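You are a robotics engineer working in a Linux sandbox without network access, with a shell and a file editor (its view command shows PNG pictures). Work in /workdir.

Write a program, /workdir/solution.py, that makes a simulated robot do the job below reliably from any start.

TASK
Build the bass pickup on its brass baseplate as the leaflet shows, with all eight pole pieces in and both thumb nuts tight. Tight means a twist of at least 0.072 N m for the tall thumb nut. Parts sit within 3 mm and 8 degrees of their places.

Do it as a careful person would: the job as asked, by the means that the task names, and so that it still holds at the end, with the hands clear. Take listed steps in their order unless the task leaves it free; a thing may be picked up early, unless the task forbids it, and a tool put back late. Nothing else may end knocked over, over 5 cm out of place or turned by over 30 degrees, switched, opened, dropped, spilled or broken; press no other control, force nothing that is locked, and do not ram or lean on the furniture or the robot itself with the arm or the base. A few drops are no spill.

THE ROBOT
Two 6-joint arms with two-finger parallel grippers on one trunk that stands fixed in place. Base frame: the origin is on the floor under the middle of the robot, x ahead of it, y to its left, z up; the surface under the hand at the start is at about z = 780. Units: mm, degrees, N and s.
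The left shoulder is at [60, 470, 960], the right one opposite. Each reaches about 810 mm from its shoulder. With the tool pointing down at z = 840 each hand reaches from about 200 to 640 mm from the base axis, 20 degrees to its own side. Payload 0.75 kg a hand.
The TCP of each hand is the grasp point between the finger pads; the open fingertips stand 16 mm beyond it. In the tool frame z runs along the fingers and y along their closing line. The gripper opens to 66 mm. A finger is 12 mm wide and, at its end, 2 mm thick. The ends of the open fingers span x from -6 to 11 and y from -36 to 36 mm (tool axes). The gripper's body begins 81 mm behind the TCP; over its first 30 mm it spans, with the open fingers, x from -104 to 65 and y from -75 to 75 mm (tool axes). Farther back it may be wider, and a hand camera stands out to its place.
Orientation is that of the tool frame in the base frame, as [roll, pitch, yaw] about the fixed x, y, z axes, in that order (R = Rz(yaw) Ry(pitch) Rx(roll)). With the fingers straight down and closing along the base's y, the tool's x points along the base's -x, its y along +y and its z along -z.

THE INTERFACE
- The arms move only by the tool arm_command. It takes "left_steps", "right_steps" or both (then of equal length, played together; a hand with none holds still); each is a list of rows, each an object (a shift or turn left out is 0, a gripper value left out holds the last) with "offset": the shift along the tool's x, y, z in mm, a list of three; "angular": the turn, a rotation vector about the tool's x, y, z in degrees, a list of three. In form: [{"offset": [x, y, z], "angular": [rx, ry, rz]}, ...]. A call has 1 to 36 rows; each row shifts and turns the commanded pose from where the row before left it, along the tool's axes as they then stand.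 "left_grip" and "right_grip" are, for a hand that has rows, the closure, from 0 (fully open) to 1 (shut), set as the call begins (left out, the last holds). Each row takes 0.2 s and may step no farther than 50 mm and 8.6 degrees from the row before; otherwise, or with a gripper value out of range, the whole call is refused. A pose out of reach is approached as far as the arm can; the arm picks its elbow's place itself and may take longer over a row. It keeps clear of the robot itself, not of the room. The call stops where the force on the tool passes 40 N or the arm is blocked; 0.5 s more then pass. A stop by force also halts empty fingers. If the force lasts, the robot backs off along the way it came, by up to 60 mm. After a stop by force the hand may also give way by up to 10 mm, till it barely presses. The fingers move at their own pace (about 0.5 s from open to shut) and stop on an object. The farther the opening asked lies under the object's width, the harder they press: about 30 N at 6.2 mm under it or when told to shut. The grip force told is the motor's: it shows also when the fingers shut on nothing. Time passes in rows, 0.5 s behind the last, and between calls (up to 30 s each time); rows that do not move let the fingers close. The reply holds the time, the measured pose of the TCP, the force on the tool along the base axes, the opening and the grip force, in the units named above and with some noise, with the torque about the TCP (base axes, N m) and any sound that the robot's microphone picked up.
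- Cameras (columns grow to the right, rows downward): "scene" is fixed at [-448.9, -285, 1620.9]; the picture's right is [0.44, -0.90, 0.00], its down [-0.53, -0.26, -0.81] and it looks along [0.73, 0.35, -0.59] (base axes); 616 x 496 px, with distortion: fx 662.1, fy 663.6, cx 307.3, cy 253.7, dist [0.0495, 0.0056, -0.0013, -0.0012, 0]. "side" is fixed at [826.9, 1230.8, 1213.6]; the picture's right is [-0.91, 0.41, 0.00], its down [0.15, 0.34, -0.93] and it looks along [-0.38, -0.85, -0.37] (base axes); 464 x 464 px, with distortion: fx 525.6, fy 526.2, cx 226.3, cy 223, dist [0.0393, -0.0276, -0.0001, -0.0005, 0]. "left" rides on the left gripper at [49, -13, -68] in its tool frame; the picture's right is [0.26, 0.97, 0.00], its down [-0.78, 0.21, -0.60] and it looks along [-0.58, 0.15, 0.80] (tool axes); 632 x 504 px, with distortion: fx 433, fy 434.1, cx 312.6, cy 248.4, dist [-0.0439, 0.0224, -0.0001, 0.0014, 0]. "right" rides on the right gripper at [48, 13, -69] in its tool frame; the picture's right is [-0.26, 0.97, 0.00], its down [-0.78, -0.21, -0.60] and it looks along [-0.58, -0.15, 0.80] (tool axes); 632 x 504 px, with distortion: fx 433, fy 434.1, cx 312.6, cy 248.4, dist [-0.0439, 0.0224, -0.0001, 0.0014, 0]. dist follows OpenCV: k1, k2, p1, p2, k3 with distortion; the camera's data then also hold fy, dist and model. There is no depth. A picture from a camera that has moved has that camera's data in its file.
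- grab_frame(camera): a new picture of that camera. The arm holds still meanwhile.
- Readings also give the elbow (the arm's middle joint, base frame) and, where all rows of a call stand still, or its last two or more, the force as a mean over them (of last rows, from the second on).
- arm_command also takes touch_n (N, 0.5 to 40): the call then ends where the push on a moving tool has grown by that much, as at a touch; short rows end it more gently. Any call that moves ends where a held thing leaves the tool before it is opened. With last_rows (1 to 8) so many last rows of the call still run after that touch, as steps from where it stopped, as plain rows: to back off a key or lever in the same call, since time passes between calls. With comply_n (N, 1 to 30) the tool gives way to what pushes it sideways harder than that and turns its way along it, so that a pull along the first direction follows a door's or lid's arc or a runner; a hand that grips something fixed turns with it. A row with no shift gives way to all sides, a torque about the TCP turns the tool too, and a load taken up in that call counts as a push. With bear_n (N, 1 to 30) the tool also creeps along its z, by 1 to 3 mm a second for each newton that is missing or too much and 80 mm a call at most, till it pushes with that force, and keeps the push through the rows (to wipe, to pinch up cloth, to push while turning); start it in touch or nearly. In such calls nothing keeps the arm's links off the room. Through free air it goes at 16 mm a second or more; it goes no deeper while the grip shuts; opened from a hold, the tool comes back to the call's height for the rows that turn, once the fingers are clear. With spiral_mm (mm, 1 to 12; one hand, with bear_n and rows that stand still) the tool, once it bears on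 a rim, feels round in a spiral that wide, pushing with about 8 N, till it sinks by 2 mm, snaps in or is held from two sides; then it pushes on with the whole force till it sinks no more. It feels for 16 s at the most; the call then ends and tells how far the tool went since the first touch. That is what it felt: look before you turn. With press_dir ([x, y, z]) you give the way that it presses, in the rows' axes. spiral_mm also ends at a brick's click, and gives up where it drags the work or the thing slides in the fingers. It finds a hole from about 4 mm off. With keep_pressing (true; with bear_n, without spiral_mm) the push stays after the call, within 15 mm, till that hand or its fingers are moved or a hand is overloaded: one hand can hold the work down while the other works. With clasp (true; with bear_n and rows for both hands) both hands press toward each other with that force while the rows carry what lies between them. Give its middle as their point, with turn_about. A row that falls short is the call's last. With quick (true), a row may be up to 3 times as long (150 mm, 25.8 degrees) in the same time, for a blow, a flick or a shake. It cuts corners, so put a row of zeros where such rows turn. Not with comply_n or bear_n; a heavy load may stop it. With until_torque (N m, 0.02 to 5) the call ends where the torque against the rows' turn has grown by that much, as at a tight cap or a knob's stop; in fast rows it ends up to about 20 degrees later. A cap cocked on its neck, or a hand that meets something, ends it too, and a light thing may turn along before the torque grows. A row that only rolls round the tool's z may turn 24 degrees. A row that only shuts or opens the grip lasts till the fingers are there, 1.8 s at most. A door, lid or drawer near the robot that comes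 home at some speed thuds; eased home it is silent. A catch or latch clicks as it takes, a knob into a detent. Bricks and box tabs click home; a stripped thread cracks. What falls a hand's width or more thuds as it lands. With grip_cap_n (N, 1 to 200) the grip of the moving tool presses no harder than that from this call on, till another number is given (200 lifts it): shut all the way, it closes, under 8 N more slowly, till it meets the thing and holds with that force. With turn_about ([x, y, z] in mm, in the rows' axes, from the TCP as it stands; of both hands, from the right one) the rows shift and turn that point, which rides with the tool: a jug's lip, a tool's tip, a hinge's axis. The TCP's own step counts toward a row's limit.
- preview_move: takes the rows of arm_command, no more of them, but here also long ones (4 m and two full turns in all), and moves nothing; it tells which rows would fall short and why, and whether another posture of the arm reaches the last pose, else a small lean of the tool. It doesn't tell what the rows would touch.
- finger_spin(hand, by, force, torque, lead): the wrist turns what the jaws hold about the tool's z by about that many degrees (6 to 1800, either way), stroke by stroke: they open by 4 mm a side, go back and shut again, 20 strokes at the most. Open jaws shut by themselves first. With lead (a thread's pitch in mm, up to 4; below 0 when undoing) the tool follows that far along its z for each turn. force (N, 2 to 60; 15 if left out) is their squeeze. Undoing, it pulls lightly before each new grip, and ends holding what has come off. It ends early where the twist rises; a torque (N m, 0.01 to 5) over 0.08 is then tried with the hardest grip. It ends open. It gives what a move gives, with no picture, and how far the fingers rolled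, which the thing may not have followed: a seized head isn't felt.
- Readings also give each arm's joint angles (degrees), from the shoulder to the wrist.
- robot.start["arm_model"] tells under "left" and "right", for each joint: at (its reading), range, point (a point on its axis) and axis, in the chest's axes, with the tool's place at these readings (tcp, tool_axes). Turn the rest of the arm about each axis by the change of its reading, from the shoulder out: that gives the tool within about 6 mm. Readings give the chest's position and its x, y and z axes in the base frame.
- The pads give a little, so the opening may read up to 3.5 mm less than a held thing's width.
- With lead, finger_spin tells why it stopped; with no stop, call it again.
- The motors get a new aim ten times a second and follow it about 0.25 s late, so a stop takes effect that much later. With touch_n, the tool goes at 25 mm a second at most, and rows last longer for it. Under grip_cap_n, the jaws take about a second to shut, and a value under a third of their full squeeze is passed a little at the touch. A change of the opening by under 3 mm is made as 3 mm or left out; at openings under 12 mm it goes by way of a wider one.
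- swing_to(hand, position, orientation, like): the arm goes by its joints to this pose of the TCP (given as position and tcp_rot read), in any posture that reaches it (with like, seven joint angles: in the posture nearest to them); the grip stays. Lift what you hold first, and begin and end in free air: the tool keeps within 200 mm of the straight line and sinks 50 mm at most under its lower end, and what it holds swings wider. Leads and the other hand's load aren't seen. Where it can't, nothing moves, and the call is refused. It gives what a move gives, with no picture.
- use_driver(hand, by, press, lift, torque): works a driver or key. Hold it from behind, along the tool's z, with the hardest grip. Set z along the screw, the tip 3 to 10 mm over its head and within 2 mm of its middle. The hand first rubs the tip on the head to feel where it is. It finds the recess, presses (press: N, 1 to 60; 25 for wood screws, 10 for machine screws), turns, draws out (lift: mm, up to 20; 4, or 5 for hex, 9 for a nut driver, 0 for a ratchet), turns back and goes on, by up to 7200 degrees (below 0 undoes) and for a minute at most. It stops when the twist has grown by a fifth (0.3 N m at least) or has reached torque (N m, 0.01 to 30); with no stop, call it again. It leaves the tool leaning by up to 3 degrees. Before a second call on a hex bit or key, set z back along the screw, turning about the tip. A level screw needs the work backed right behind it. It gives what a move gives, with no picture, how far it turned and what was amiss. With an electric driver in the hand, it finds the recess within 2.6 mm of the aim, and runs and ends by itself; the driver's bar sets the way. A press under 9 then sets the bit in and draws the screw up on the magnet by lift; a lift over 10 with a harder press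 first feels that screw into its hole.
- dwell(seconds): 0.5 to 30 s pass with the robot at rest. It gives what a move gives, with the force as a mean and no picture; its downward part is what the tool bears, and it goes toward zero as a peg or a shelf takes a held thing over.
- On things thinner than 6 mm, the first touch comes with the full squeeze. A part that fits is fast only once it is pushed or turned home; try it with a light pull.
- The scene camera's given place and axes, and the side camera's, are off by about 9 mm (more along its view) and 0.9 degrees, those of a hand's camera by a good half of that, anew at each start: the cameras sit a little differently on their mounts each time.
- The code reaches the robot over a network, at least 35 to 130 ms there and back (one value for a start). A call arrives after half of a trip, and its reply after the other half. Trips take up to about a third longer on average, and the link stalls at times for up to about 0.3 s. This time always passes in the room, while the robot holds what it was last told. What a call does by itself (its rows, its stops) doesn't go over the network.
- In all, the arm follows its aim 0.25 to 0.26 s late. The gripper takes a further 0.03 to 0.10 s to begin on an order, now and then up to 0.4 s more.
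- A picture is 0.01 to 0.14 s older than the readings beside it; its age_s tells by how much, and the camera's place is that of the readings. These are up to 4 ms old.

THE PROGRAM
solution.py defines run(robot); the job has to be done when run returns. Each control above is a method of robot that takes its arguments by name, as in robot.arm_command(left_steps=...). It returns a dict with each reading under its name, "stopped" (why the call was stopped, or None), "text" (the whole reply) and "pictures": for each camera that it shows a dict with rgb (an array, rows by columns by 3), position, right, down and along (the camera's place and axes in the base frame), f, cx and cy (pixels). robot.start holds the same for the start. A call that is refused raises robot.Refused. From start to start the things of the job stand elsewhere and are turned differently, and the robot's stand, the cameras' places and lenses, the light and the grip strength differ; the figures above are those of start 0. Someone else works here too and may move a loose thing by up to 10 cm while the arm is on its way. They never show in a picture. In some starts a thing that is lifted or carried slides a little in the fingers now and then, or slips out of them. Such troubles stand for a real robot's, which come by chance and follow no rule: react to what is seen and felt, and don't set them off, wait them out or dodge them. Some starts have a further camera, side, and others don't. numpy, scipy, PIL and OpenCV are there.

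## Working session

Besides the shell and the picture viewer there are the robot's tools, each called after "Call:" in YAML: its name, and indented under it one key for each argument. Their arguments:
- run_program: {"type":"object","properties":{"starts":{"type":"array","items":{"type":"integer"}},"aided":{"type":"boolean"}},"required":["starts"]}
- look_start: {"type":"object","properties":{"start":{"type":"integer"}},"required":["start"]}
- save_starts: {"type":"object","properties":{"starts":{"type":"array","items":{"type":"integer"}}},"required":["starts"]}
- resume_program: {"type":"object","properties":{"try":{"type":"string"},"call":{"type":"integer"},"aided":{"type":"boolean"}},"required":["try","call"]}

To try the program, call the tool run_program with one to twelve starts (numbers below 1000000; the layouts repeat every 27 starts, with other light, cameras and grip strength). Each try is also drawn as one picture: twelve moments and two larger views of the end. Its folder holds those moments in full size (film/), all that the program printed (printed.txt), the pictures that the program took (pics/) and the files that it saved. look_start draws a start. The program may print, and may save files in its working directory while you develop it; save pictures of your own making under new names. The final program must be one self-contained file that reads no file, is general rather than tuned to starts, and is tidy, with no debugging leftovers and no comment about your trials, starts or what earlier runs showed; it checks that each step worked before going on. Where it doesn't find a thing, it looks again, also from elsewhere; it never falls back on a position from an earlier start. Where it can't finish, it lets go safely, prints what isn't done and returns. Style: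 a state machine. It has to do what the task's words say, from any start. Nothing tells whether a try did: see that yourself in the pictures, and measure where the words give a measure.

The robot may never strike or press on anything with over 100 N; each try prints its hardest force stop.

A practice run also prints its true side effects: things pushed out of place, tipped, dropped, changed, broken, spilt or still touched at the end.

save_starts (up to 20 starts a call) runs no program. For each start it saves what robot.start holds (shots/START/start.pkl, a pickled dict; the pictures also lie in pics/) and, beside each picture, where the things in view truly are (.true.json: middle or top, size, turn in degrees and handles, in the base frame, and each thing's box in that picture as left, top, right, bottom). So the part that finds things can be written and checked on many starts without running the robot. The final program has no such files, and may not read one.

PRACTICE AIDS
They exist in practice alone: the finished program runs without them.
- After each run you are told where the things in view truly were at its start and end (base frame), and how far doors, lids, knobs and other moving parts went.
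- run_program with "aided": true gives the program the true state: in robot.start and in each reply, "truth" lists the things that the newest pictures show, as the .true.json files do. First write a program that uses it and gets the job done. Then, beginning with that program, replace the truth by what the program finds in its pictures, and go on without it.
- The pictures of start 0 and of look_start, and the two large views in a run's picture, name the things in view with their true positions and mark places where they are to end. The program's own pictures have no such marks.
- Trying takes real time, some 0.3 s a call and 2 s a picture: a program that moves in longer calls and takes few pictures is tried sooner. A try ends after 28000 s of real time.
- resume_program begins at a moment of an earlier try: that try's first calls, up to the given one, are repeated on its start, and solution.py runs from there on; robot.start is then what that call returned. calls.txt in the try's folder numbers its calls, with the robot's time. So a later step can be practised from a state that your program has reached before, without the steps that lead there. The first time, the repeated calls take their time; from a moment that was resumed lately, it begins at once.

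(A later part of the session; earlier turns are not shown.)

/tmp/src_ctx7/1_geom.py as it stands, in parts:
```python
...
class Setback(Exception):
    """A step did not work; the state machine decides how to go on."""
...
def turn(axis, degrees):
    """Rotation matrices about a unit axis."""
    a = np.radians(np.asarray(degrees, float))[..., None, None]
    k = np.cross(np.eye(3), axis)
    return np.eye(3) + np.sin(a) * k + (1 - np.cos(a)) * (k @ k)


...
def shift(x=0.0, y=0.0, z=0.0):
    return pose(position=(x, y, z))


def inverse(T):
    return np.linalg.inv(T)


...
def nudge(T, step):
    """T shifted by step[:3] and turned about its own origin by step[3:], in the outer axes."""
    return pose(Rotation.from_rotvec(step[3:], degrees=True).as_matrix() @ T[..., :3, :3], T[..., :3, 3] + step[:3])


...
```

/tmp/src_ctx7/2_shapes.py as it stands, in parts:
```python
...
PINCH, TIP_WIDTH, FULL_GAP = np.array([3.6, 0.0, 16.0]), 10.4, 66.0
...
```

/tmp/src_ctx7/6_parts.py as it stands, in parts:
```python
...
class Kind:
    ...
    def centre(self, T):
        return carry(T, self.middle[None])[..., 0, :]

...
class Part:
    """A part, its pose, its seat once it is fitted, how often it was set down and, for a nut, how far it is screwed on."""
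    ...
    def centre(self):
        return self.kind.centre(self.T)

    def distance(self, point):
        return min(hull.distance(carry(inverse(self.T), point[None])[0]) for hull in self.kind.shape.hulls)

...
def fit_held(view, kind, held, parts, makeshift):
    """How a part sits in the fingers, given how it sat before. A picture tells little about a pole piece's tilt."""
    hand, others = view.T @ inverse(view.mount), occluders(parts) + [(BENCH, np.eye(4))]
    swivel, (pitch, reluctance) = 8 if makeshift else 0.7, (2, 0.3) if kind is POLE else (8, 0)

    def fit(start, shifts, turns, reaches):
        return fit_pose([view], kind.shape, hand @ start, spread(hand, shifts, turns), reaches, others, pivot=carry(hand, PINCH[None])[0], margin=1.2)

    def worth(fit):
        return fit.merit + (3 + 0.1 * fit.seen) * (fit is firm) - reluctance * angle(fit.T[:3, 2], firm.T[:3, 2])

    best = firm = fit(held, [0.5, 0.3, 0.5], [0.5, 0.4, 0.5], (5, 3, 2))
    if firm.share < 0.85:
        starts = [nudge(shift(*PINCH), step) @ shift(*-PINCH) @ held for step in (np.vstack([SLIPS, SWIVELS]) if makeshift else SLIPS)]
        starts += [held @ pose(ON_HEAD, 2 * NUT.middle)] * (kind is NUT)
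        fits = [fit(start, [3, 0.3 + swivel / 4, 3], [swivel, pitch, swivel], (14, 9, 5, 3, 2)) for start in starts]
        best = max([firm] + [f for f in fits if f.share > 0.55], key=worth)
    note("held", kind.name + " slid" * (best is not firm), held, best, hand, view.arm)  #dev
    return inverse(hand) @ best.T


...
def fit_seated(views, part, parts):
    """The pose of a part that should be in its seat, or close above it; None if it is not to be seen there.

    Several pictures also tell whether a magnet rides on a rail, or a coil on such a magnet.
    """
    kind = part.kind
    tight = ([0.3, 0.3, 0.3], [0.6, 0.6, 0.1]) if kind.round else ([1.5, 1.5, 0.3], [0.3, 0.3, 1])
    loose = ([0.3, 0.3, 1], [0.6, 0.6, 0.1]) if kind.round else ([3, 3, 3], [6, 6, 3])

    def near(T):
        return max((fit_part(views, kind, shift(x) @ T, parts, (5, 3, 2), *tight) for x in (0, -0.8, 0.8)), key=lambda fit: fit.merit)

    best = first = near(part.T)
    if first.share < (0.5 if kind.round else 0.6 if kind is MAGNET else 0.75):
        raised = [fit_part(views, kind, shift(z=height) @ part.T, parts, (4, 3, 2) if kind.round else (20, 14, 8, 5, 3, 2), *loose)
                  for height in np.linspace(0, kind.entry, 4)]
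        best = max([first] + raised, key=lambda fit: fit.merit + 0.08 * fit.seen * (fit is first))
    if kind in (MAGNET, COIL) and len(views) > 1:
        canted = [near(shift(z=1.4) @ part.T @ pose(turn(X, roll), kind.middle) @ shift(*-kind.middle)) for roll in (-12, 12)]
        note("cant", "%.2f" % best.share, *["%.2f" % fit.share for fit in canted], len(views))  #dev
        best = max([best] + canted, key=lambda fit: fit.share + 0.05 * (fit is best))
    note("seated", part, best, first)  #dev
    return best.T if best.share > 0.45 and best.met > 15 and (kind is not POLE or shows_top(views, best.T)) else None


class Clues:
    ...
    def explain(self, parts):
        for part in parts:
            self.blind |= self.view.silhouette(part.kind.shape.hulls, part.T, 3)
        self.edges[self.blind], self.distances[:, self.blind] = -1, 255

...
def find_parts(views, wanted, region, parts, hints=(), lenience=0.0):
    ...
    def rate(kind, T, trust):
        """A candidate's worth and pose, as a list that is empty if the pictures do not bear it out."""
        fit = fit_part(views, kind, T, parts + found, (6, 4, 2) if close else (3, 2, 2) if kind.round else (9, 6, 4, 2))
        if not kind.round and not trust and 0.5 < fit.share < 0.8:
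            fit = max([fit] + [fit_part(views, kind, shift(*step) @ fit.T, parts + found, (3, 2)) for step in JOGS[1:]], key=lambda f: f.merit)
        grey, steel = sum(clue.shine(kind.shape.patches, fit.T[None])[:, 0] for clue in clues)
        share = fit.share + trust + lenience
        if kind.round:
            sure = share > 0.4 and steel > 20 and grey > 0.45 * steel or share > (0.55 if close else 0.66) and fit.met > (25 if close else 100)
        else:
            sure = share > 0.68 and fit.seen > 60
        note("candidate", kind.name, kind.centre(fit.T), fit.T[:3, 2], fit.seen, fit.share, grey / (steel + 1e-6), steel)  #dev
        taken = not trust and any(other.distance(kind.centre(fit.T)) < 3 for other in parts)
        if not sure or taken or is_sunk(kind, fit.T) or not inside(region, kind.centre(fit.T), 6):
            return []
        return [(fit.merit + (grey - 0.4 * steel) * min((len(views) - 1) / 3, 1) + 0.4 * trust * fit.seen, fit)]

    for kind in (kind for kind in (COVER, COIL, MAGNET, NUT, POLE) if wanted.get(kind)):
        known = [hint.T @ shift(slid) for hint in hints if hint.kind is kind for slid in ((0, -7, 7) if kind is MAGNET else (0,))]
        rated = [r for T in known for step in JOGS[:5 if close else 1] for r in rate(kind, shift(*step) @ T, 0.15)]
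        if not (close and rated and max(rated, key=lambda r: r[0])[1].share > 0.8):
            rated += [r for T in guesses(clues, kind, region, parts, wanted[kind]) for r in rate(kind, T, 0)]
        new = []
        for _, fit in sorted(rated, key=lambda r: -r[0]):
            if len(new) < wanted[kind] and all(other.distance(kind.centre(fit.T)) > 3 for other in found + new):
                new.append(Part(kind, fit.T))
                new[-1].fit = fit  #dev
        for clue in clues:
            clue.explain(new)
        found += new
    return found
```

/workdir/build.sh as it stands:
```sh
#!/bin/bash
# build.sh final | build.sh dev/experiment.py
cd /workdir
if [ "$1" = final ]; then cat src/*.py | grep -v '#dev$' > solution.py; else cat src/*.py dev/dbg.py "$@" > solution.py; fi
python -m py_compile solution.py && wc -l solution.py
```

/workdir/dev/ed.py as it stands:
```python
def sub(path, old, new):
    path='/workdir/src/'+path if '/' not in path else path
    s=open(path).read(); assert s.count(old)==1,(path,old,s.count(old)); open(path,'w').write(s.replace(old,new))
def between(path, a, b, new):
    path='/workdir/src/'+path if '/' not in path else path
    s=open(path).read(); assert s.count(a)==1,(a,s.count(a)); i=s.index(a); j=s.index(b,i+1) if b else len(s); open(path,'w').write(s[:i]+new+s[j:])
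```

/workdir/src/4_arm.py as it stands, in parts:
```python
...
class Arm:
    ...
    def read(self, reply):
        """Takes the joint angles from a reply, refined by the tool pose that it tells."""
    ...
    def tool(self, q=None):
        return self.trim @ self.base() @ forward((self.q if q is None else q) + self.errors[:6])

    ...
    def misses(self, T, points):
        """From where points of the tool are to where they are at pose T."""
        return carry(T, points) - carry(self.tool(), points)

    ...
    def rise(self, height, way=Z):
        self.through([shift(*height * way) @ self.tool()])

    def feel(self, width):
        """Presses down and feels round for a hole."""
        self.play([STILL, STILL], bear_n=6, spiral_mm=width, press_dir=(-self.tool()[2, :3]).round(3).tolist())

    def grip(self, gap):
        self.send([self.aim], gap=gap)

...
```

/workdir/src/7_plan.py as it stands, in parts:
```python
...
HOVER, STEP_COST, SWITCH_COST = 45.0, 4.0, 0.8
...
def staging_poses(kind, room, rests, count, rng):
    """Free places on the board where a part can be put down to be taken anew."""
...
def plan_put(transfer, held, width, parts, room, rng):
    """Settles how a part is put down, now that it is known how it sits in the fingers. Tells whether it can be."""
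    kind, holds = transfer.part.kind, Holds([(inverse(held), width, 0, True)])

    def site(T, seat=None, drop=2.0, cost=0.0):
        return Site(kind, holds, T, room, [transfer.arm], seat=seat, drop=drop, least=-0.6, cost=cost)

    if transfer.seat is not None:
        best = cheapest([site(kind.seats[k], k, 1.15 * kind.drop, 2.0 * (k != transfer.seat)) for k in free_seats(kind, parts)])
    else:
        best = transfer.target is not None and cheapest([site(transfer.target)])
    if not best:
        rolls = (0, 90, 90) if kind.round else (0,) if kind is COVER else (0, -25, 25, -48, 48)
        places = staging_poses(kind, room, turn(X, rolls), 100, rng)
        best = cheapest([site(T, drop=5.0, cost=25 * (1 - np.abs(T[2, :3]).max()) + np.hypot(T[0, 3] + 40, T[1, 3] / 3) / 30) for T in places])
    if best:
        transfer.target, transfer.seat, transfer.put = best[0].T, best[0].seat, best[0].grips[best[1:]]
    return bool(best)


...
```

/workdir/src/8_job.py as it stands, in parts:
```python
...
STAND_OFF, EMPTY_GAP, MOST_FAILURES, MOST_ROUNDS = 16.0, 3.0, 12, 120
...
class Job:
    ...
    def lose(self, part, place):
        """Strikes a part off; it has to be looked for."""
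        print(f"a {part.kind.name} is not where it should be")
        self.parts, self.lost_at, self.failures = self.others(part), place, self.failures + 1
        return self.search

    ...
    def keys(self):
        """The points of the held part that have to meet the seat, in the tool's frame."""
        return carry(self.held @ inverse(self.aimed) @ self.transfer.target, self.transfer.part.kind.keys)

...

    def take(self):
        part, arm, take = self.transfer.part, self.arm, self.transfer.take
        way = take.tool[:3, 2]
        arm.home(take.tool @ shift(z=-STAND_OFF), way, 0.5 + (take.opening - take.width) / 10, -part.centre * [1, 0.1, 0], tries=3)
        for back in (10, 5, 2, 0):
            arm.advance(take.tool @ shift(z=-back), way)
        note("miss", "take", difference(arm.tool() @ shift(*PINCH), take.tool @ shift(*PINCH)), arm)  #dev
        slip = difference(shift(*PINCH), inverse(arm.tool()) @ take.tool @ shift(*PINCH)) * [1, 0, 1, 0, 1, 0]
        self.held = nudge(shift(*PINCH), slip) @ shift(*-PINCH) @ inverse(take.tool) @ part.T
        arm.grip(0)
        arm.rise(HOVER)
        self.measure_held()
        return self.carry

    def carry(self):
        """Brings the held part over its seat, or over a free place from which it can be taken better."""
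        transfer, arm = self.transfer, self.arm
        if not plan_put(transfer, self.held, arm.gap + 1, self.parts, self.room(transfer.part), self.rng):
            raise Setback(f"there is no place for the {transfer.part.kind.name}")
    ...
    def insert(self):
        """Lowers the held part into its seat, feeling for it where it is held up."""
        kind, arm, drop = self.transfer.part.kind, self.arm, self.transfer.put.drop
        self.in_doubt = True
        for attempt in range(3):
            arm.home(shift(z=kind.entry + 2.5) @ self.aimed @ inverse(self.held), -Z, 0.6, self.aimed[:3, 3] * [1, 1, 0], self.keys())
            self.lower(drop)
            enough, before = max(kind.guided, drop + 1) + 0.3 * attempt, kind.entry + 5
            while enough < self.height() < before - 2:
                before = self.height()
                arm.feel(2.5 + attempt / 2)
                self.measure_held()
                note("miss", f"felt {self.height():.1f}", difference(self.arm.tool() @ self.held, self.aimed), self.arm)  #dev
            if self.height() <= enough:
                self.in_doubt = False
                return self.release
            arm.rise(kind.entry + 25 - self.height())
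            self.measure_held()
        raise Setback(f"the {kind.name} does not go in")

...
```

```bash
cd /workdir && cp -r src dev/bak/src_022 && cat > /tmp/e.py <<'E'
exec(open('dev/ed.py').read())
sub('src/6_parts.py','''        taken = not trust and any(other.distance(kind.centre(fit.T)) < 3 for other in parts)
''','''        taken = any(other.distance(kind.centre(fit.T)) < 3 for other in found + parts * (not trust))
''')
sub('src/6_parts.py','''+ 0.4 * trust * fit.seen, fit)]''','''+ 0.4 * trust * fit.seen, fit, trust)]''')
sub('src/6_parts.py','''"""A candidate's worth and pose, as a list that is empty if the pictures do not bear it out."""''','''"""A candidate's worth, fit and trust, as a list that is empty if the pictures do not bear it out."""''')
between('src/6_parts.py','''        new = []
        for _, fit in sorted(rated''','''    return found''','''        for _ in range(wanted[kind]):
            if not rated:
                break
            best = max(rated, key=lambda r: r[0])[1]
            found.append(Part(kind, best.T))
            found[-1].fit = best  #dev
            for clue in clues:
                clue.explain(found[-1:])
            apart = [found[-1].distance(kind.centre(fit.T)) for _, fit, _ in rated]
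            beside = [r for (_, fit, trust), gap in zip(rated, apart) if 3 < gap < kind.radius for r in rate(kind, fit.T, trust)]
            rated = [r for r, gap in zip(rated, apart) if gap >= kind.radius] + beside
''')
sub('src/6_parts.py','fit.share + 0.05 * (fit is best)','fit.share + 0.08 * (fit is best)')
sub('src/6_parts.py','[f for f in fits if f.share > 0.55]','[f for f in fits if f.share > 0.55 and f.met > 12]')
sub('src/7_plan.py','''        places = staging_poses(kind, room, turn(X, rolls), 100, rng)''','''        places = staging_poses(kind, room, [*turn(X, rolls), (transfer.arm.tool() @ held)[:3, :3]], 100, rng)''')
sub('src/8_job.py','''                arm.feel(2.5 + attempt / 2)
''','''                arm.feel(2.5 + attempt / 2)
                if np.linalg.norm(arm.misses(self.aimed @ inverse(self.held), self.keys()).mean(0)[:2]) > 6:
                    raise Setback(f"the {kind.name} was dragged askew")
''')
E
python /tmp/e.py; tail -22 src/6_parts.py; cat dev/ed.py; for r in runs/01[6-9]_start* runs/02*_start*; do [ -f $r/log.txt ] && awk '/== approach/{a=$0; ms=($0~/makeshift/); split($(NF-2),w,"/"); name=$5} /s take /{f=1} f&&/s held /{f=0; g=$(NF-2); d=g+1-w[1]; if (d>1.2||d<-1.2) print FILENAME, $1, name, ms, w[1], g}' $r/log.txt; done
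```

```text
        taken = any(other.distance(kind.centre(fit.T)) < 3 for other in found + parts * (not trust))
        if not sure or taken or is_sunk(kind, fit.T) or not inside(region, kind.centre(fit.T), 6):
            return []
        return [(fit.merit + (grey - 0.4 * steel) * min((len(views) - 1) / 3, 1) + 0.4 * trust * fit.seen, fit, trust)]

    for kind in (kind for kind in (COVER, COIL, MAGNET, NUT, POLE) if wanted.get(kind)):
        known = [hint.T @ shift(slid) for hint in hints if hint.kind is kind for slid in ((0, -7, 7) if kind is MAGNET else (0,))]
        rated = [r for T in known for step in JOGS[:5 if close else 1] for r in rate(kind, shift(*step) @ T, 0.15)]
        if not (close and rated and max(rated, key=lambda r: r[0])[1].share > 0.8):
            rated += [r for T in guesses(clues, kind, region, parts, wanted[kind]) for r in rate(kind, T, 0)]
        for _ in range(wanted[kind]):
            if not rated:
                break
            best = max(rated, key=lambda r: r[0])[1]
            found.append(Part(kind, best.T))
            found[-1].fit = best  #dev
            for clue in clues:
                clue.explain(found[-1:])
            apart = [found[-1].distance(kind.centre(fit.T)) for _, fit, _ in rated]
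            beside = [r for (_, fit, trust), gap in zip(rated, apart) if 3 < gap < kind.radius for r in rate(kind, fit.T, trust)]
            rated = [r for r, gap in zip(rated, apart) if gap >= kind.radius] + beside
    return found
def sub(path, old, new):
    path='/workdir/src/'+path if '/' not in path else path
    s=open(path).read(); assert s.count(old)==1,(path,old,s.count(old)); open(path,'w').write(s.replace(old,new))
def between(path, a, b, new):
    path='/workdir/src/'+path if '/' not in path else path
    s=open(path).read(); assert s.count(a)==1,(a,s.count(a)); i=s.index(a); j=s.index(b,i+1) if b else len(s); open(path,'w').write(s[:i]+new+s[j:])
runs/018_start3/log.txt [148] coil 1 23.9 21.6
runs/021_start22/log.txt [206] coil 1 23.9 21.4
runs/021_start3/log.txt [149] coil 1 23.9 21.6
runs/022_start75/log.txt [139] coil 1 23.9 21.6
runs/022_start75/log.txt [469] pole 0 9.5 15.6
runs/022_start75/log.txt [493] pole 0 9.5 15.9
```

```bash
cd /workdir && cat > /tmp/e.py <<'E'
exec(open('dev/ed.py').read())
sub('src/8_job.py','''        self.held = nudge(shift(*PINCH), slip) @ shift(*-PINCH) @ inverse(take.tool) @ part.T
        arm.grip(0)
        arm.rise(HOVER)
''','''        held = nudge(shift(*PINCH), slip) @ shift(*-PINCH) @ inverse(take.tool) @ part.T
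        arm.grip(0)
        if arm.gap > EMPTY_GAP and abs(arm.gap + 1 - take.width) > 3.5 and not self.transfer.makeshift:
            arm.grip(take.opening)
            arm.rise(HOVER, -way)
            self.parts = [other for other in self.parts if other.seat is not None]
            return self.lose(part, None)
        self.held = held
        arm.rise(HOVER)
''')
sub('src/8_job.py','''    def take(self):
''','''    def take(self):
        """Grips the part and lifts it. If it has the wrong width, parts were mistaken, and all loose ones are looked for anew."""
''')
E
python /tmp/e.py; ls -d runs/*_start* | while read r; do [ -f $r/log.pkl ] && [ -d $r/pics ] && echo $r; done | sed 's/runs\///' | tr '\n' ' '
```

```text
004_start0 005_start0 005_start10 005_start3 005_start9 006_start0 006_start1 006_start10 006_start14 006_start17 006_start18 006_start19 006_start20 006_start3 006_start4 006_start5 006_start9 007_start19 007_start3 008_start19 009_start11 009_start12 009_start5 010_start19 011_start19 012_start10 012_start11 012_start12 012_start14 012_start19 013_start1 013_start11 013_start12 013_start13 013_start14 013_start15 013_start16 013_start18 013_start3 013_start4 013_start5 013_start7 014_start0 014_start11 014_start5 014_start7 015_start1 015_start17 015_start19 015_start20 016_start19 016_start24 016_start3 016_start8 017_start3 017_start30 017_start5 017_start8 018_start2 018_start26 018_start3 018_start6 019_start10 019_start18 019_start7 019_start9 021_start10 021_start22 021_start3 021_start7 022_start54 022_start58 022_start68 022_start69 022_start70 022_start75 022_start77 022_start79 
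```

```bash
cd /workdir && (OPENBLAS_NUM_THREADS=1 timeout 560 python -u dev/d2.py 022_start75 022_start54 022_start58 022_start68 022_start69 022_start70 022_start77 022_start79 021_start10 021_start22 021_start3 021_start7 019_start18 > /tmp/a.txt 2>&1 &  OPENBLAS_NUM_THREADS=1 timeout 560 python -u dev/d2.py 019_start9 018_start2 018_start26 018_start6 017_start5 017_start8 017_start30 016_start19 016_start24 015_start1 015_start17 015_start20 013_start13 > /tmp/b.txt 2>&1; wait); cat /tmp/a.txt /tmp/b.txt | grep "==\|WRONG\|MISSING\|Error" | cut -c1-200
```

```text
== 022_start75 13 views 15 parts, cpu 29.4
== 022_start54 12 views 15 parts, cpu 21.2
== 022_start58 11 views 15 parts, cpu 19.2
== 022_start68 11 views 15 parts, cpu 20.5
== 022_start69 11 views 15 parts, cpu 21.8
== 022_start70 13 views 15 parts, cpu 23.0
== 022_start77 13 views 14 parts, cpu 23.7
   pole piece max 0.4 MISSING 0.77/639g0.55/330 0.81/637g0.59/323 0.77/530g0.61/254 0.77/491g0.60/229 0.70/376g0.58/594 0.78/372g0.34/187 0.79/399g0.26/195 | rivals
== 022_start79 10 views 15 parts, cpu 20.3
== 021_start10 12 views 15 parts, cpu 22.2
== 021_start22 12 views 15 parts, cpu 22.4
   WRONG thumb nut [ -7.76 247.37 800.86] [-0.76 -2.63  0.86] tilt 90 vs 90 0.66/456g0.57/1101
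   thumb nut max 2.6 MISSING 0.81/648g0.64/1075 | rivals 0.63/700g0.60/1076* 0.56/555g0.53/1158* 0.50/665g0.59/1191* 0.49/659g0.49/794*
== 021_start3 11 views 15 parts, cpu 20.3
== 021_start7 11 views 15 parts, cpu 20.4
   WRONG coil [ 85.94 -28.   800.03] [0.94 0.   2.03] tilt 6 vs 0 0.83/1248
   coil max 2.0 MISSING 0.88/860 | rivals 0.57/1174* 0.59/703* 0.42/599 0.41/1098*
== 019_start18 12 views 15 parts, cpu 20.1
== 019_start9 12 views 15 parts, cpu 25.8
== 018_start2 11 views 15 parts, cpu 19.0
== 018_start26 12 views 15 parts, cpu 19.6
== 018_start6 11 views 14 parts, cpu 20.5
   pole piece max 1.1 MISSING 0.79/430g0.59/220 0.81/395g0.64/230 0.74/418g0.46/218 0.75/453g0.36/274 0.76/551g0.62/307 0.76/330g0.50/202 0.72/229g0.68/338 | rivals
    views=[getview(run,d) for d in [e for e in getlog(run) if e[0]=='survey'][0][2]]
IndexError: list index out of range
```

```bash
cd /workdir && grep -m2 "stock" runs/022_start77/log.txt runs/018_start6/log.txt; (OPENBLAS_NUM_THREADS=1 timeout 560 python -u dev/d2.py 016_start19 016_start24 015_start1 015_start17 > /tmp/a.txt 2>&1 &  OPENBLAS_NUM_THREADS=1 timeout 560 python -u dev/d2.py  015_start20 013_start13 013_start11 013_start12 013_start5 > /tmp/b.txt 2>&1; wait); cat /tmp/a.txt /tmp/b.txt | grep "==\|WRONG\|MISSING\|Error" | cut -c1-200
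```

```text
runs/022_start77/log.txt:[32] 64s stock {'pole piece': 1}
runs/022_start77/log.txt:[55] 130s stock {}
runs/018_start6/log.txt:[28] 57s stock {'pole piece': 1}
runs/018_start6/log.txt:[58] 145s stock {}
== 016_start19 12 views 15 parts, cpu 18.8
== 016_start24 11 views 15 parts, cpu 18.5
== 015_start1 13 views 15 parts, cpu 25.6
== 015_start17 12 views 15 parts, cpu 21.2
== 015_start20 12 views 15 parts, cpu 20.5
== 013_start13 12 views 15 parts, cpu 19.0
== 013_start11 11 views 15 parts, cpu 16.8
== 013_start12 13 views 15 parts, cpu 22.3
== 013_start5 12 views 15 parts, cpu 23.1
```

```bash
cd /workdir && ./build.sh dev/x8.py && python -c "import ast;ast.parse(open('solution.py').read())" && cat dev/x8.py
```

```text
2263 solution.py
def experiment(robot):
    Job(robot).run()
```

Call:
run_program:
  starts: [93,94,82,86,92,98,101,102]
  aided: true

```text
start 93: the program ran to its end; ended at 1187 s after 828 calls; force stops 0; side effects: none; picture: runs/023_start93/film.png
truly, at the start (base frame, mm): bar magnet middle [280.0, 265.0, 801.0], turned -90.0 degrees; pickup coil middle [466.0, 115.0, 798.0], turned 79.0 degrees; bar magnet middle [325.0, 265.0, 801.0], turned -90.0 degrees; pickup coil middle [413.0, 290.0, 798.0], turned 96.0 degrees; pole piece middle [230.0, 43.0, 785.0], turned -96.0 degrees; pole piece middle [290.0, 19.0, 802.0], turned 55.0 degrees; pole piece middle [251.0, 89.0, 802.0], turned 47.0 degrees; pole piece middle [461.0, 4.0, 802.0], turned 101.0 degrees; pole piece middle [318.0, 41.0, 802.0], turned -8.0 degrees; pole piece middle [313.0, 125.0, 802.0], turned 21.0 degrees; pole piece middle [273.0, 49.0, 802.0], turned -121.0 degrees; pole piece middle [317.0, 17.0, 802.0], turned -176.0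 degrees; pickup cover middle [406.0, -163.0, 804.0], turned -56.0 degrees; tall thumb nut middle [289.0, 329.0, 801.0], turned -40.0 degrees; tall thumb nut middle [270.0, -217.0, 788.0], turned -105.0 degrees; pickup baseplate middle [380.0, 80.0, 800.0], turned -90.0 degrees
truly, at the end (base frame, mm): bar magnet middle [368.0, 80.0, 798.0], turned -91.0 degrees; pickup coil middle [391.0, 80.0, 808.0], turned 89.0 degrees; bar magnet middle [391.0, 80.0, 798.0], turned -91.0 degrees; pickup coil middle [368.0, 80.0, 808.0], turned 89.0 degrees; pole piece middle [368.0, 52.0, 812.0], turned -70.0 degrees; pole piece middle [368.0, 90.0, 812.0], turned 72.0 degrees; pole piece middle [391.0, 70.0, 812.0], turned 45.0 degrees; pole piece middle [391.0, 108.0, 812.0], turned 104.0 degrees; pole piece middle [369.0, 109.0, 812.0], turned -1.0 degrees; pole piece middle [391.0, 89.0, 812.0], turned 28.0 degrees; pole piece middle [391.0, 52.0, 812.0], turned -106.0 degrees; pole piece middle [368.0, 71.0, 812.0], turned -158.0 degrees; pickup cover middle [379.0, 80.0, 807.0], turned -91.0 degrees; tall thumb nut middle [381.0, 144.0, 810.0], turned 163.0 degrees; tall thumb nut middle [379.0, 16.0, 810.0], turned 38.0 degrees; pickup leaflet middle [370.0, 620.0, 913.0], turned -88.0 degrees
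[147] the coil does not sit right
[828] The pickup is built and both thumb nuts are tight.
calls 828 t 1187 cpu 143 wall 3667

start 94: the program ran to its end; ended at 1049 s after 739 calls; force stops 0; side effects: none; picture: runs/023_start94/film.png
truly, at the start (base frame, mm): bar magnet middle [280.0, 165.0, 801.0], turned -90.0 degrees; pickup coil middle [453.0, 132.0, 798.0], turned 63.0 degrees; bar magnet middle [325.0, 165.0, 801.0], turned -90.0 degrees; pickup coil middle [457.0, 14.0, 798.0], turned 54.0 degrees; pole piece middle [263.0, -43.0, 802.0], turned 100.0 degrees; pole piece middle [260.0, 64.0, 802.0], turned -113.0 degrees; pole piece middle [301.0, 13.0, 802.0], turned -138.0 degrees; pole piece middle [321.0, -71.0, 802.0], turned -127.0 degrees; pole piece middle [286.0, -134.0, 802.0], turned 25.0 degrees; pole piece middle [329.0, 44.0, 802.0], turned -10.0 degrees; pole piece middle [270.0, -15.0, 802.0], turned -167.0 degrees; pole piece middle [317.0, -123.0, 802.0], turned -115.0 degrees; pickup cover middle [483.0, -252.0, 802.0], turned -47.0 degrees; tall thumb nut middle [450.0, -85.0, 801.0], turned -98.0 degrees; tall thumb nut middle [231.0, -226.0, 788.0], turned 109.0 degrees; pickup baseplate middle [380.0, -20.0, 800.0], turned -90.0 degrees
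truly, at the end (base frame, mm): bar magnet middle [368.0, -19.0, 798.0], turned -90.0 degrees; pickup coil middle [368.0, -19.0, 808.0], turned -90.0 degrees; bar magnet middle [391.0, -20.0, 798.0], turned -90.0 degrees; pickup coil middle [391.0, -20.0, 808.0], turned 90.0 degrees; pole piece middle [390.0, -10.0, 812.0], turned -11.0 degrees; pole piece middle [368.0, 9.0, 812.0], turned -122.0 degrees; pole piece middle [390.0, -29.0, 812.0], turned -138.0 degrees; pole piece middle [390.0, -48.0, 812.0], turned -122.0 degrees; pole piece middle [368.0, -10.0, 812.0], turned 23.0 degrees; pole piece middle [391.0, 9.0, 812.0], turned 31.0 degrees; pole piece middle [367.0, -29.0, 812.0], turned -166.0 degrees; pole piece middle [367.0, -48.0, 812.0], turned -115.0 degrees; pickup cover middle [379.0, -19.0, 807.0], turned 90.0 degrees; tall thumb nut middle [379.0, -83.0, 810.0], turned -106.0 degrees; tall thumb nut middle [380.0, 45.0, 810.0], turned 121.0 degrees; pickup leaflet middle [376.0, 522.0, 913.0], turned -87.0 degrees
[739] The pickup is built and both thumb nuts are tight.
calls 739 t 1049 cpu 112 wall 3351

start 82: the program ran to its end; ended at 770 s after 539 calls; force stops 0; side effects: none; picture: runs/023_start82/film.png
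truly, at the start (base frame, mm): bar magnet middle [280.0, 215.0, 801.0], turned -90.0 degrees; pickup coil middle [491.0, 182.0, 791.0], turned -86.0 degrees; bar magnet middle [325.0, 215.0, 801.0], turned -90.0 degrees; pickup coil middle [300.0, 100.0, 798.0], turned -116.0 degrees; pole piece middle [489.0, -126.0, 785.0], turned 94.0 degrees; pole piece middle [314.0, -238.0, 802.0], turned -179.0 degrees; pole piece middle [295.0, -50.0, 802.0], turned 110.0 degrees; pole piece middle [373.0, -79.0, 802.0], turned 137.0 degrees; pole piece middle [455.0, -27.0, 802.0], turned -30.0 degrees; pole piece middle [244.0, 32.0, 790.0], turned 18.0 degrees; pole piece middle [460.0, -79.0, 802.0], turned -160.0 degrees; pole piece middle [450.0, -120.0, 802.0], turned 161.0 degrees; pickup cover middle [448.0, -242.0, 800.0], turned -123.0 degrees; tall thumb nut middle [463.0, 29.0, 801.0], turned -5.0 degrees; tall thumb nut middle [361.0, 139.0, 801.0], turned 6.0 degrees; pickup work board middle [360.0, 30.0, 789.0], turned -90.0 degrees
truly, at the end (base frame, mm): bar magnet middle [369.0, 30.0, 798.0], turned -89.0 degrees; pickup coil middle [305.0, 55.0, 803.0], turned -96.0 degrees; bar magnet middle [392.0, 29.0, 798.0], turned -90.0 degrees; pickup coil middle [369.0, 30.0, 808.0], turned -90.0 degrees; pole piece middle [489.0, -126.0, 785.0], turned 94.0 degrees; pole piece middle [314.0, -238.0, 802.0], turned -179.0 degrees; pole piece middle [295.0, -50.0, 802.0], turned 110.0 degrees; pole piece middle [373.0, -79.0, 802.0], turned 137.0 degrees; pole piece middle [455.0, -27.0, 802.0], turned -30.0 degrees; pole piece middle [244.0, 32.0, 790.0], turned 18.0 degrees; pole piece middle [460.0, -79.0, 802.0], turned -160.0 degrees; pole piece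 middle [450.0, -120.0, 802.0], turned 161.0 degrees; pickup cover middle [449.0, -242.0, 800.0], turned -123.0 degrees; tall thumb nut middle [466.0, 31.0, 800.0], turned 29.0 degrees; tall thumb nut middle [365.0, 139.0, 800.0], turned -4.0 degrees; pickup leaflet middle [355.0, 548.0, 913.0], turned -94.0 degrees
[136] a coil is not where it should be
[539] Not done: 1 x coil not fitted, 8 x pole piece not fitted, 1 x cover not fitted, 2 x thumb nut not fitted
calls 539 t 770 cpu 79 wall 1979

start 86: the program ran to its end; ended at 1019 s after 711 calls; force stops 0; side effects: none; picture: runs/023_start86/film.png
truly, at the start (base frame, mm): bar magnet middle [280.0, 315.0, 801.0], turned -90.0 degrees; pickup coil middle [449.0, 362.0, 798.0], turned -164.0 degrees; bar magnet middle [325.0, 315.0, 801.0], turned -90.0 degrees; pickup coil middle [453.0, 289.0, 798.0], turned 28.0 degrees; pole piece middle [368.0, -23.0, 802.0], turned -151.0 degrees; pole piece middle [438.0, 190.0, 802.0], turned 140.0 degrees; pole piece middle [238.0, -86.0, 790.0], turned -133.0 degrees; pole piece middle [449.0, 156.0, 802.0], turned 77.0 degrees; pole piece middle [479.0, 86.0, 790.0], turned 20.0 degrees; pole piece middle [317.0, 171.0, 802.0], turned 10.0 degrees; pole piece middle [469.0, -133.0, 802.0], turned 66.0 degrees; pole piece middle [433.0, 86.0, 802.0], turned -81.0 degrees; pickup cover middle [420.0, -55.0, 804.0], turned -90.0 degrees; tall thumb nut middle [287.0, 206.0, 801.0], turned 97.0 degrees; tall thumb nut middle [236.0, -31.0, 791.0], turned 129.0 degrees; cover screw middle [646.0, 243.0, 928.0], turned -90.0 degrees
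truly, at the end (base frame, mm): bar magnet middle [368.0, 130.0, 798.0], turned -90.0 degrees; pickup coil middle [391.0, 130.0, 808.0], turned 90.0 degrees; bar magnet middle [391.0, 129.0, 798.0], turned -90.0 degrees; pickup coil middle [368.0, 130.0, 808.0], turned -90.0 degrees; pole piece middle [391.0, 158.0, 812.0], turned -117.0 degrees; pole piece middle [368.0, 101.0, 812.0], turned 101.0 degrees; pole piece middle [391.0, 139.0, 812.0], turned 9.0 degrees; pole piece middle [391.0, 121.0, 812.0], turned 75.0 degrees; pole piece middle [368.0, 139.0, 812.0], turned 106.0 degrees; pole piece middle [391.0, 102.0, 812.0], turned 3.0 degrees; pole piece middle [368.0, 120.0, 812.0], turned 106.0 degrees; pole piece middle [368.0, 158.0, 812.0], turned -91.0 degrees; pickup cover middle [379.0, 129.0, 807.0], turned -90.0 degrees; tall thumb nut middle [380.0, 194.0, 810.0], turned -141.0 degrees; tall thumb nut middle [379.0, 66.0, 810.0], turned 157.0 degrees; pickup leaflet middle [353.0, 680.0, 913.0], turned -87.0 degrees
truly, parts that move: guitar blend knob turns from 0 (shut) to 300 (open) degrees: 300 at the start, 300 to 300 on the way, 300 at the end
[711] The pickup is built and both thumb nuts are tight.
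calls 711 t 1018 cpu 132 wall 3323

start 92: the program ran to its end; ended at 1104 s after 782 calls; force stops 0; side effects: none; picture: runs/023_start92/film.png
truly, at the start (base frame, mm): bar magnet middle [330.0, 215.0, 801.0], turned -90.0 degrees; pickup coil middle [452.0, 174.0, 798.0], turned -88.0 degrees; bar magnet middle [375.0, 215.0, 801.0], turned -90.0 degrees; pickup coil middle [347.0, 106.0, 798.0], turned 76.0 degrees; pole piece middle [490.0, 93.0, 802.0], turned 130.0 degrees; pole piece middle [317.0, -105.0, 802.0], turned 82.0 degrees; pole piece middle [344.0, -82.0, 802.0], turned -26.0 degrees; pole piece middle [288.0, -33.0, 790.0], turned 100.0 degrees; pole piece middle [489.0, 54.0, 802.0], turned 62.0 degrees; pole piece middle [529.0, 116.0, 790.0], turned 114.0 degrees; pole piece middle [534.0, -56.0, 790.0], turned 94.0 degrees; pole piece middle [373.0, 3.0, 802.0], turned -5.0 degrees; pickup cover middle [493.0, -245.0, 800.0], turned 176.0 degrees; tall thumb nut middle [275.0, -134.0, 788.0], turned -169.0 degrees; tall thumb nut middle [498.0, 156.0, 801.0], turned -130.0 degrees; pickup work board middle [410.0, 30.0, 789.0], turned -90.0 degrees
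truly, at the end (base frame, mm): bar magnet middle [418.0, 29.0, 798.0], turned -90.0 degrees; pickup coil middle [418.0, 30.0, 808.0], turned -90.0 degrees; bar magnet middle [441.0, 29.0, 798.0], turned -90.0 degrees; pickup coil middle [441.0, 30.0, 808.0], turned 90.0 degrees; pole piece middle [418.0, 40.0, 812.0], turned -12.0 degrees; pole piece middle [418.0, 1.0, 812.0], turned 85.0 degrees; pole piece middle [418.0, 21.0, 812.0], turned -15.0 degrees; pole piece middle [441.0, 58.0, 812.0], turned 59.0 degrees; pole piece middle [442.0, 20.0, 812.0], turned 77.0 degrees; pole piece middle [442.0, 39.0, 812.0], turned -8.0 degrees; pole piece middle [441.0, 1.0, 812.0], turned 104.0 degrees; pole piece middle [418.0, 58.0, 812.0], turned -14.0 degrees; pickup cover middle [429.0, 30.0, 807.0], turned -90.0 degrees; tall thumb nut middle [430.0, -35.0, 810.0], turned 23.0 degrees; tall thumb nut middle [430.0, 93.0, 810.0], turned -29.0 degrees; pickup leaflet middle [401.0, 569.0, 913.0], turned -90.0 degrees
[602] a thumb nut is not where it should be
[782] The pickup is built and both thumb nuts are tight.
calls 782 t 1104 cpu 116 wall 3507

start 98: the program ran to its end; ended at 1131 s after 770 calls; force stops 0; side effects: none; picture: runs/023_start98/film.png
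truly, at the start (base frame, mm): bar magnet middle [280.0, 165.0, 801.0], turned -90.0 degrees; pickup coil middle [368.0, 213.0, 798.0], turned 80.0 degrees; bar magnet middle [325.0, 165.0, 801.0], turned -90.0 degrees; pickup coil middle [473.0, 170.0, 798.0], turned 120.0 degrees; pole piece middle [240.0, -37.0, 785.0], turned 97.0 degrees; pole piece middle [239.0, 18.0, 790.0], turned -8.0 degrees; pole piece middle [284.0, -300.0, 785.0], turned -2.0 degrees; pole piece middle [482.0, -67.0, 790.0], turned -47.0 degrees; pole piece middle [267.0, -202.0, 802.0], turned -93.0 degrees; pole piece middle [386.0, -144.0, 802.0], turned -109.0 degrees; pole piece middle [239.0, -87.0, 790.0], turned -164.0 degrees; pole piece middle [367.0, -214.0, 802.0], turned -137.0 degrees; pickup cover middle [481.0, -176.0, 803.0], turned 90.0 degrees; tall thumb nut middle [400.0, 94.0, 800.0], turned 70.0 degrees; tall thumb nut middle [326.0, 14.0, 800.0], turned -23.0 degrees; pickup baseplate middle [380.0, -20.0, 800.0], turned -90.0 degrees
truly, at the end (base frame, mm): bar magnet middle [369.0, -21.0, 798.0], turned -90.0 degrees; pickup coil middle [369.0, -20.0, 808.0], turned -90.0 degrees; bar magnet middle [392.0, -20.0, 798.0], turned -90.0 degrees; pickup coil middle [392.0, -20.0, 808.0], turned 90.0 degrees; pole piece middle [391.0, -10.0, 812.0], turned -129.0 degrees; pole piece middle [369.0, 9.0, 812.0], turned -15.0 degrees; pole piece middle [392.0, -48.0, 812.0], turned 75.0 degrees; pole piece middle [391.0, 9.0, 812.0], turned -27.0 degrees; pole piece middle [369.0, -10.0, 812.0], turned -87.0 degrees; pole piece middle [369.0, -48.0, 812.0], turned -105.0 degrees; pole piece middle [369.0, -29.0, 812.0], turned 166.0 degrees; pole piece middle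 [392.0, -29.0, 812.0], turned -112.0 degrees; pickup cover middle [380.0, -19.0, 807.0], turned 90.0 degrees; tall thumb nut middle [381.0, 44.0, 810.0], turned -105.0 degrees; tall thumb nut middle [379.0, -84.0, 810.0], turned -53.0 degrees; pickup leaflet middle [354.0, 501.0, 913.0], turned -92.0 degrees
truly, parts that move: guitar blend knob turns from 0 (shut) to 300 (open) degrees: 300 at the start, 300 to 300 on the way, 300 at the end
[770] The pickup is built and both thumb nuts are tight.
calls 770 t 1131 cpu 113 wall 3780

start 101: the program ran to its end; ended at 1452 s after 965 calls; force stops 0; side effects: none; picture: runs/023_start101/film.png
truly, at the start (base frame, mm): bar magnet middle [280.0, 315.0, 801.0], turned -90.0 degrees; pickup coil middle [423.0, 325.0, 798.0], turned -20.0 degrees; bar magnet middle [325.0, 315.0, 801.0], turned -90.0 degrees; pickup coil middle [480.0, 236.0, 794.0], turned 101.0 degrees; pole piece middle [431.0, 207.0, 802.0], turned -8.0 degrees; pole piece middle [230.0, -26.0, 785.0], turned 88.0 degrees; pole piece middle [286.0, 157.0, 802.0], turned -31.0 degrees; pole piece middle [240.0, 46.0, 785.0], turned 90.0 degrees; pole piece middle [480.0, -21.0, 785.0], turned 89.0 degrees; pole piece middle [369.0, 20.0, 802.0], turned 39.0 degrees; pole piece middle [321.0, 95.0, 802.0], turned 89.0 degrees; pole piece middle [369.0, -10.0, 802.0], turned 22.0 degrees; pickup cover middle [420.0, -55.0, 804.0], turned -90.0 degrees; tall thumb nut middle [236.0, 290.0, 791.0], turned -178.0 degrees; tall thumb nut middle [235.0, 107.0, 788.0], turned 140.0 degrees; pickup work board middle [360.0, 130.0, 789.0], turned -90.0 degrees
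truly, at the end (base frame, mm): bar magnet middle [368.0, 130.0, 798.0], turned -90.0 degrees; pickup coil middle [368.0, 130.0, 808.0], turned -90.0 degrees; bar magnet middle [391.0, 129.0, 798.0], turned -91.0 degrees; pickup coil middle [391.0, 130.0, 808.0], turned -91.0 degrees; pole piece middle [368.0, 159.0, 812.0], turned -26.0 degrees; pole piece middle [391.0, 139.0, 812.0], turned -133.0 degrees; pole piece middle [390.0, 101.0, 812.0], turned -43.0 degrees; pole piece middle [368.0, 102.0, 812.0], turned 150.0 degrees; pole piece middle [368.0, 140.0, 812.0], turned 65.0 degrees; pole piece middle [391.0, 120.0, 812.0], turned 28.0 degrees; pole piece middle [368.0, 121.0, 812.0], turned 85.0 degrees; pole piece middle [391.0, 159.0, 812.0], turned -88.0 degrees; pickup cover middle [379.0, 129.0, 807.0], turned -91.0 degrees; tall thumb nut middle [380.0, 194.0, 810.0], turned -82.0 degrees; tall thumb nut middle [379.0, 66.0, 810.0], turned -79.0 degrees; pickup leaflet middle [359.0, 680.0, 913.0], turned -96.0 degrees
truly, parts that move: guitar blend knob turns from 0 (shut) to 300 (open) degrees: 300 at the start, 300 to 300 on the way, 300 at the end
[92] the magnet does not sit right
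[965] The pickup is built and both thumb nuts are tight.
calls 965 t 1452 cpu 183 wall 4732

start 102: the program ran to its end; ended at 1175 s after 760 calls; force stops 0; side effects: none; picture: runs/023_start102/film.png
truly, at the start (base frame, mm): bar magnet middle [330.0, 215.0, 801.0], turned -90.0 degrees; pickup coil middle [393.0, 279.0, 798.0], turned 0.0 degrees; bar magnet middle [375.0, 215.0, 801.0], turned -90.0 degrees; pickup coil middle [327.0, 90.0, 798.0], turned -16.0 degrees; pole piece middle [418.0, -124.0, 802.0], turned 90.0 degrees; pole piece middle [371.0, -4.0, 802.0], turned -16.0 degrees; pole piece middle [516.0, -186.0, 802.0], turned -2.0 degrees; pole piece middle [500.0, 83.0, 802.0], turned 50.0 degrees; pole piece middle [287.0, -222.0, 790.0], turned -10.0 degrees; pole piece middle [292.0, -52.0, 790.0], turned 120.0 degrees; pole piece middle [474.0, 126.0, 802.0], turned -65.0 degrees; pole piece middle [337.0, -250.0, 785.0], turned 1.0 degrees; pickup cover middle [470.0, -155.0, 804.0], turned -90.0 degrees; tall thumb nut middle [514.0, 27.0, 800.0], turned -148.0 degrees; tall thumb nut middle [468.0, 227.0, 800.0], turned -149.0 degrees; pickup baseplate middle [430.0, 30.0, 800.0], turned -90.0 degrees
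truly, at the end (base frame, mm): bar magnet middle [417.0, 29.0, 798.0], turned -91.0 degrees; pickup coil middle [440.0, 29.0, 808.0], turned -90.0 degrees; bar magnet middle [440.0, 28.0, 798.0], turned 90.0 degrees; pickup coil middle [417.0, 29.0, 808.0], turned -90.0 degrees; pole piece middle [416.0, 0.0, 812.0], turned 104.0 degrees; pole piece middle [417.0, 39.0, 812.0], turned 4.0 degrees; pole piece middle [439.0, 1.0, 812.0], turned 30.0 degrees; pole piece middle [440.0, 39.0, 812.0], turned 31.0 degrees; pole piece middle [417.0, 19.0, 812.0], turned 42.0 degrees; pole piece middle [441.0, 57.0, 812.0], turned -16.0 degrees; pole piece middle [417.0, 58.0, 812.0], turned -66.0 degrees; pole piece middle [439.0, 20.0, 812.0], turned -128.0 degrees; pickup cover middle [429.0, 30.0, 807.0], turned 89.0 degrees; tall thumb nut middle [429.0, 93.0, 810.0], turned 118.0 degrees; tall thumb nut middle [428.0, -35.0, 810.0], turned 63.0 degrees; pickup leaflet middle [410.0, 550.0, 913.0], turned -97.0 degrees
truly, parts that move: guitar blend knob turns from 0 (shut) to 300 (open) degrees: 300 at the start, 300 to 300 on the way, 300 at the end
[760] The pickup is built and both thumb nuts are tight.
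calls 760 t 1175 cpu 108 wall 3788
```

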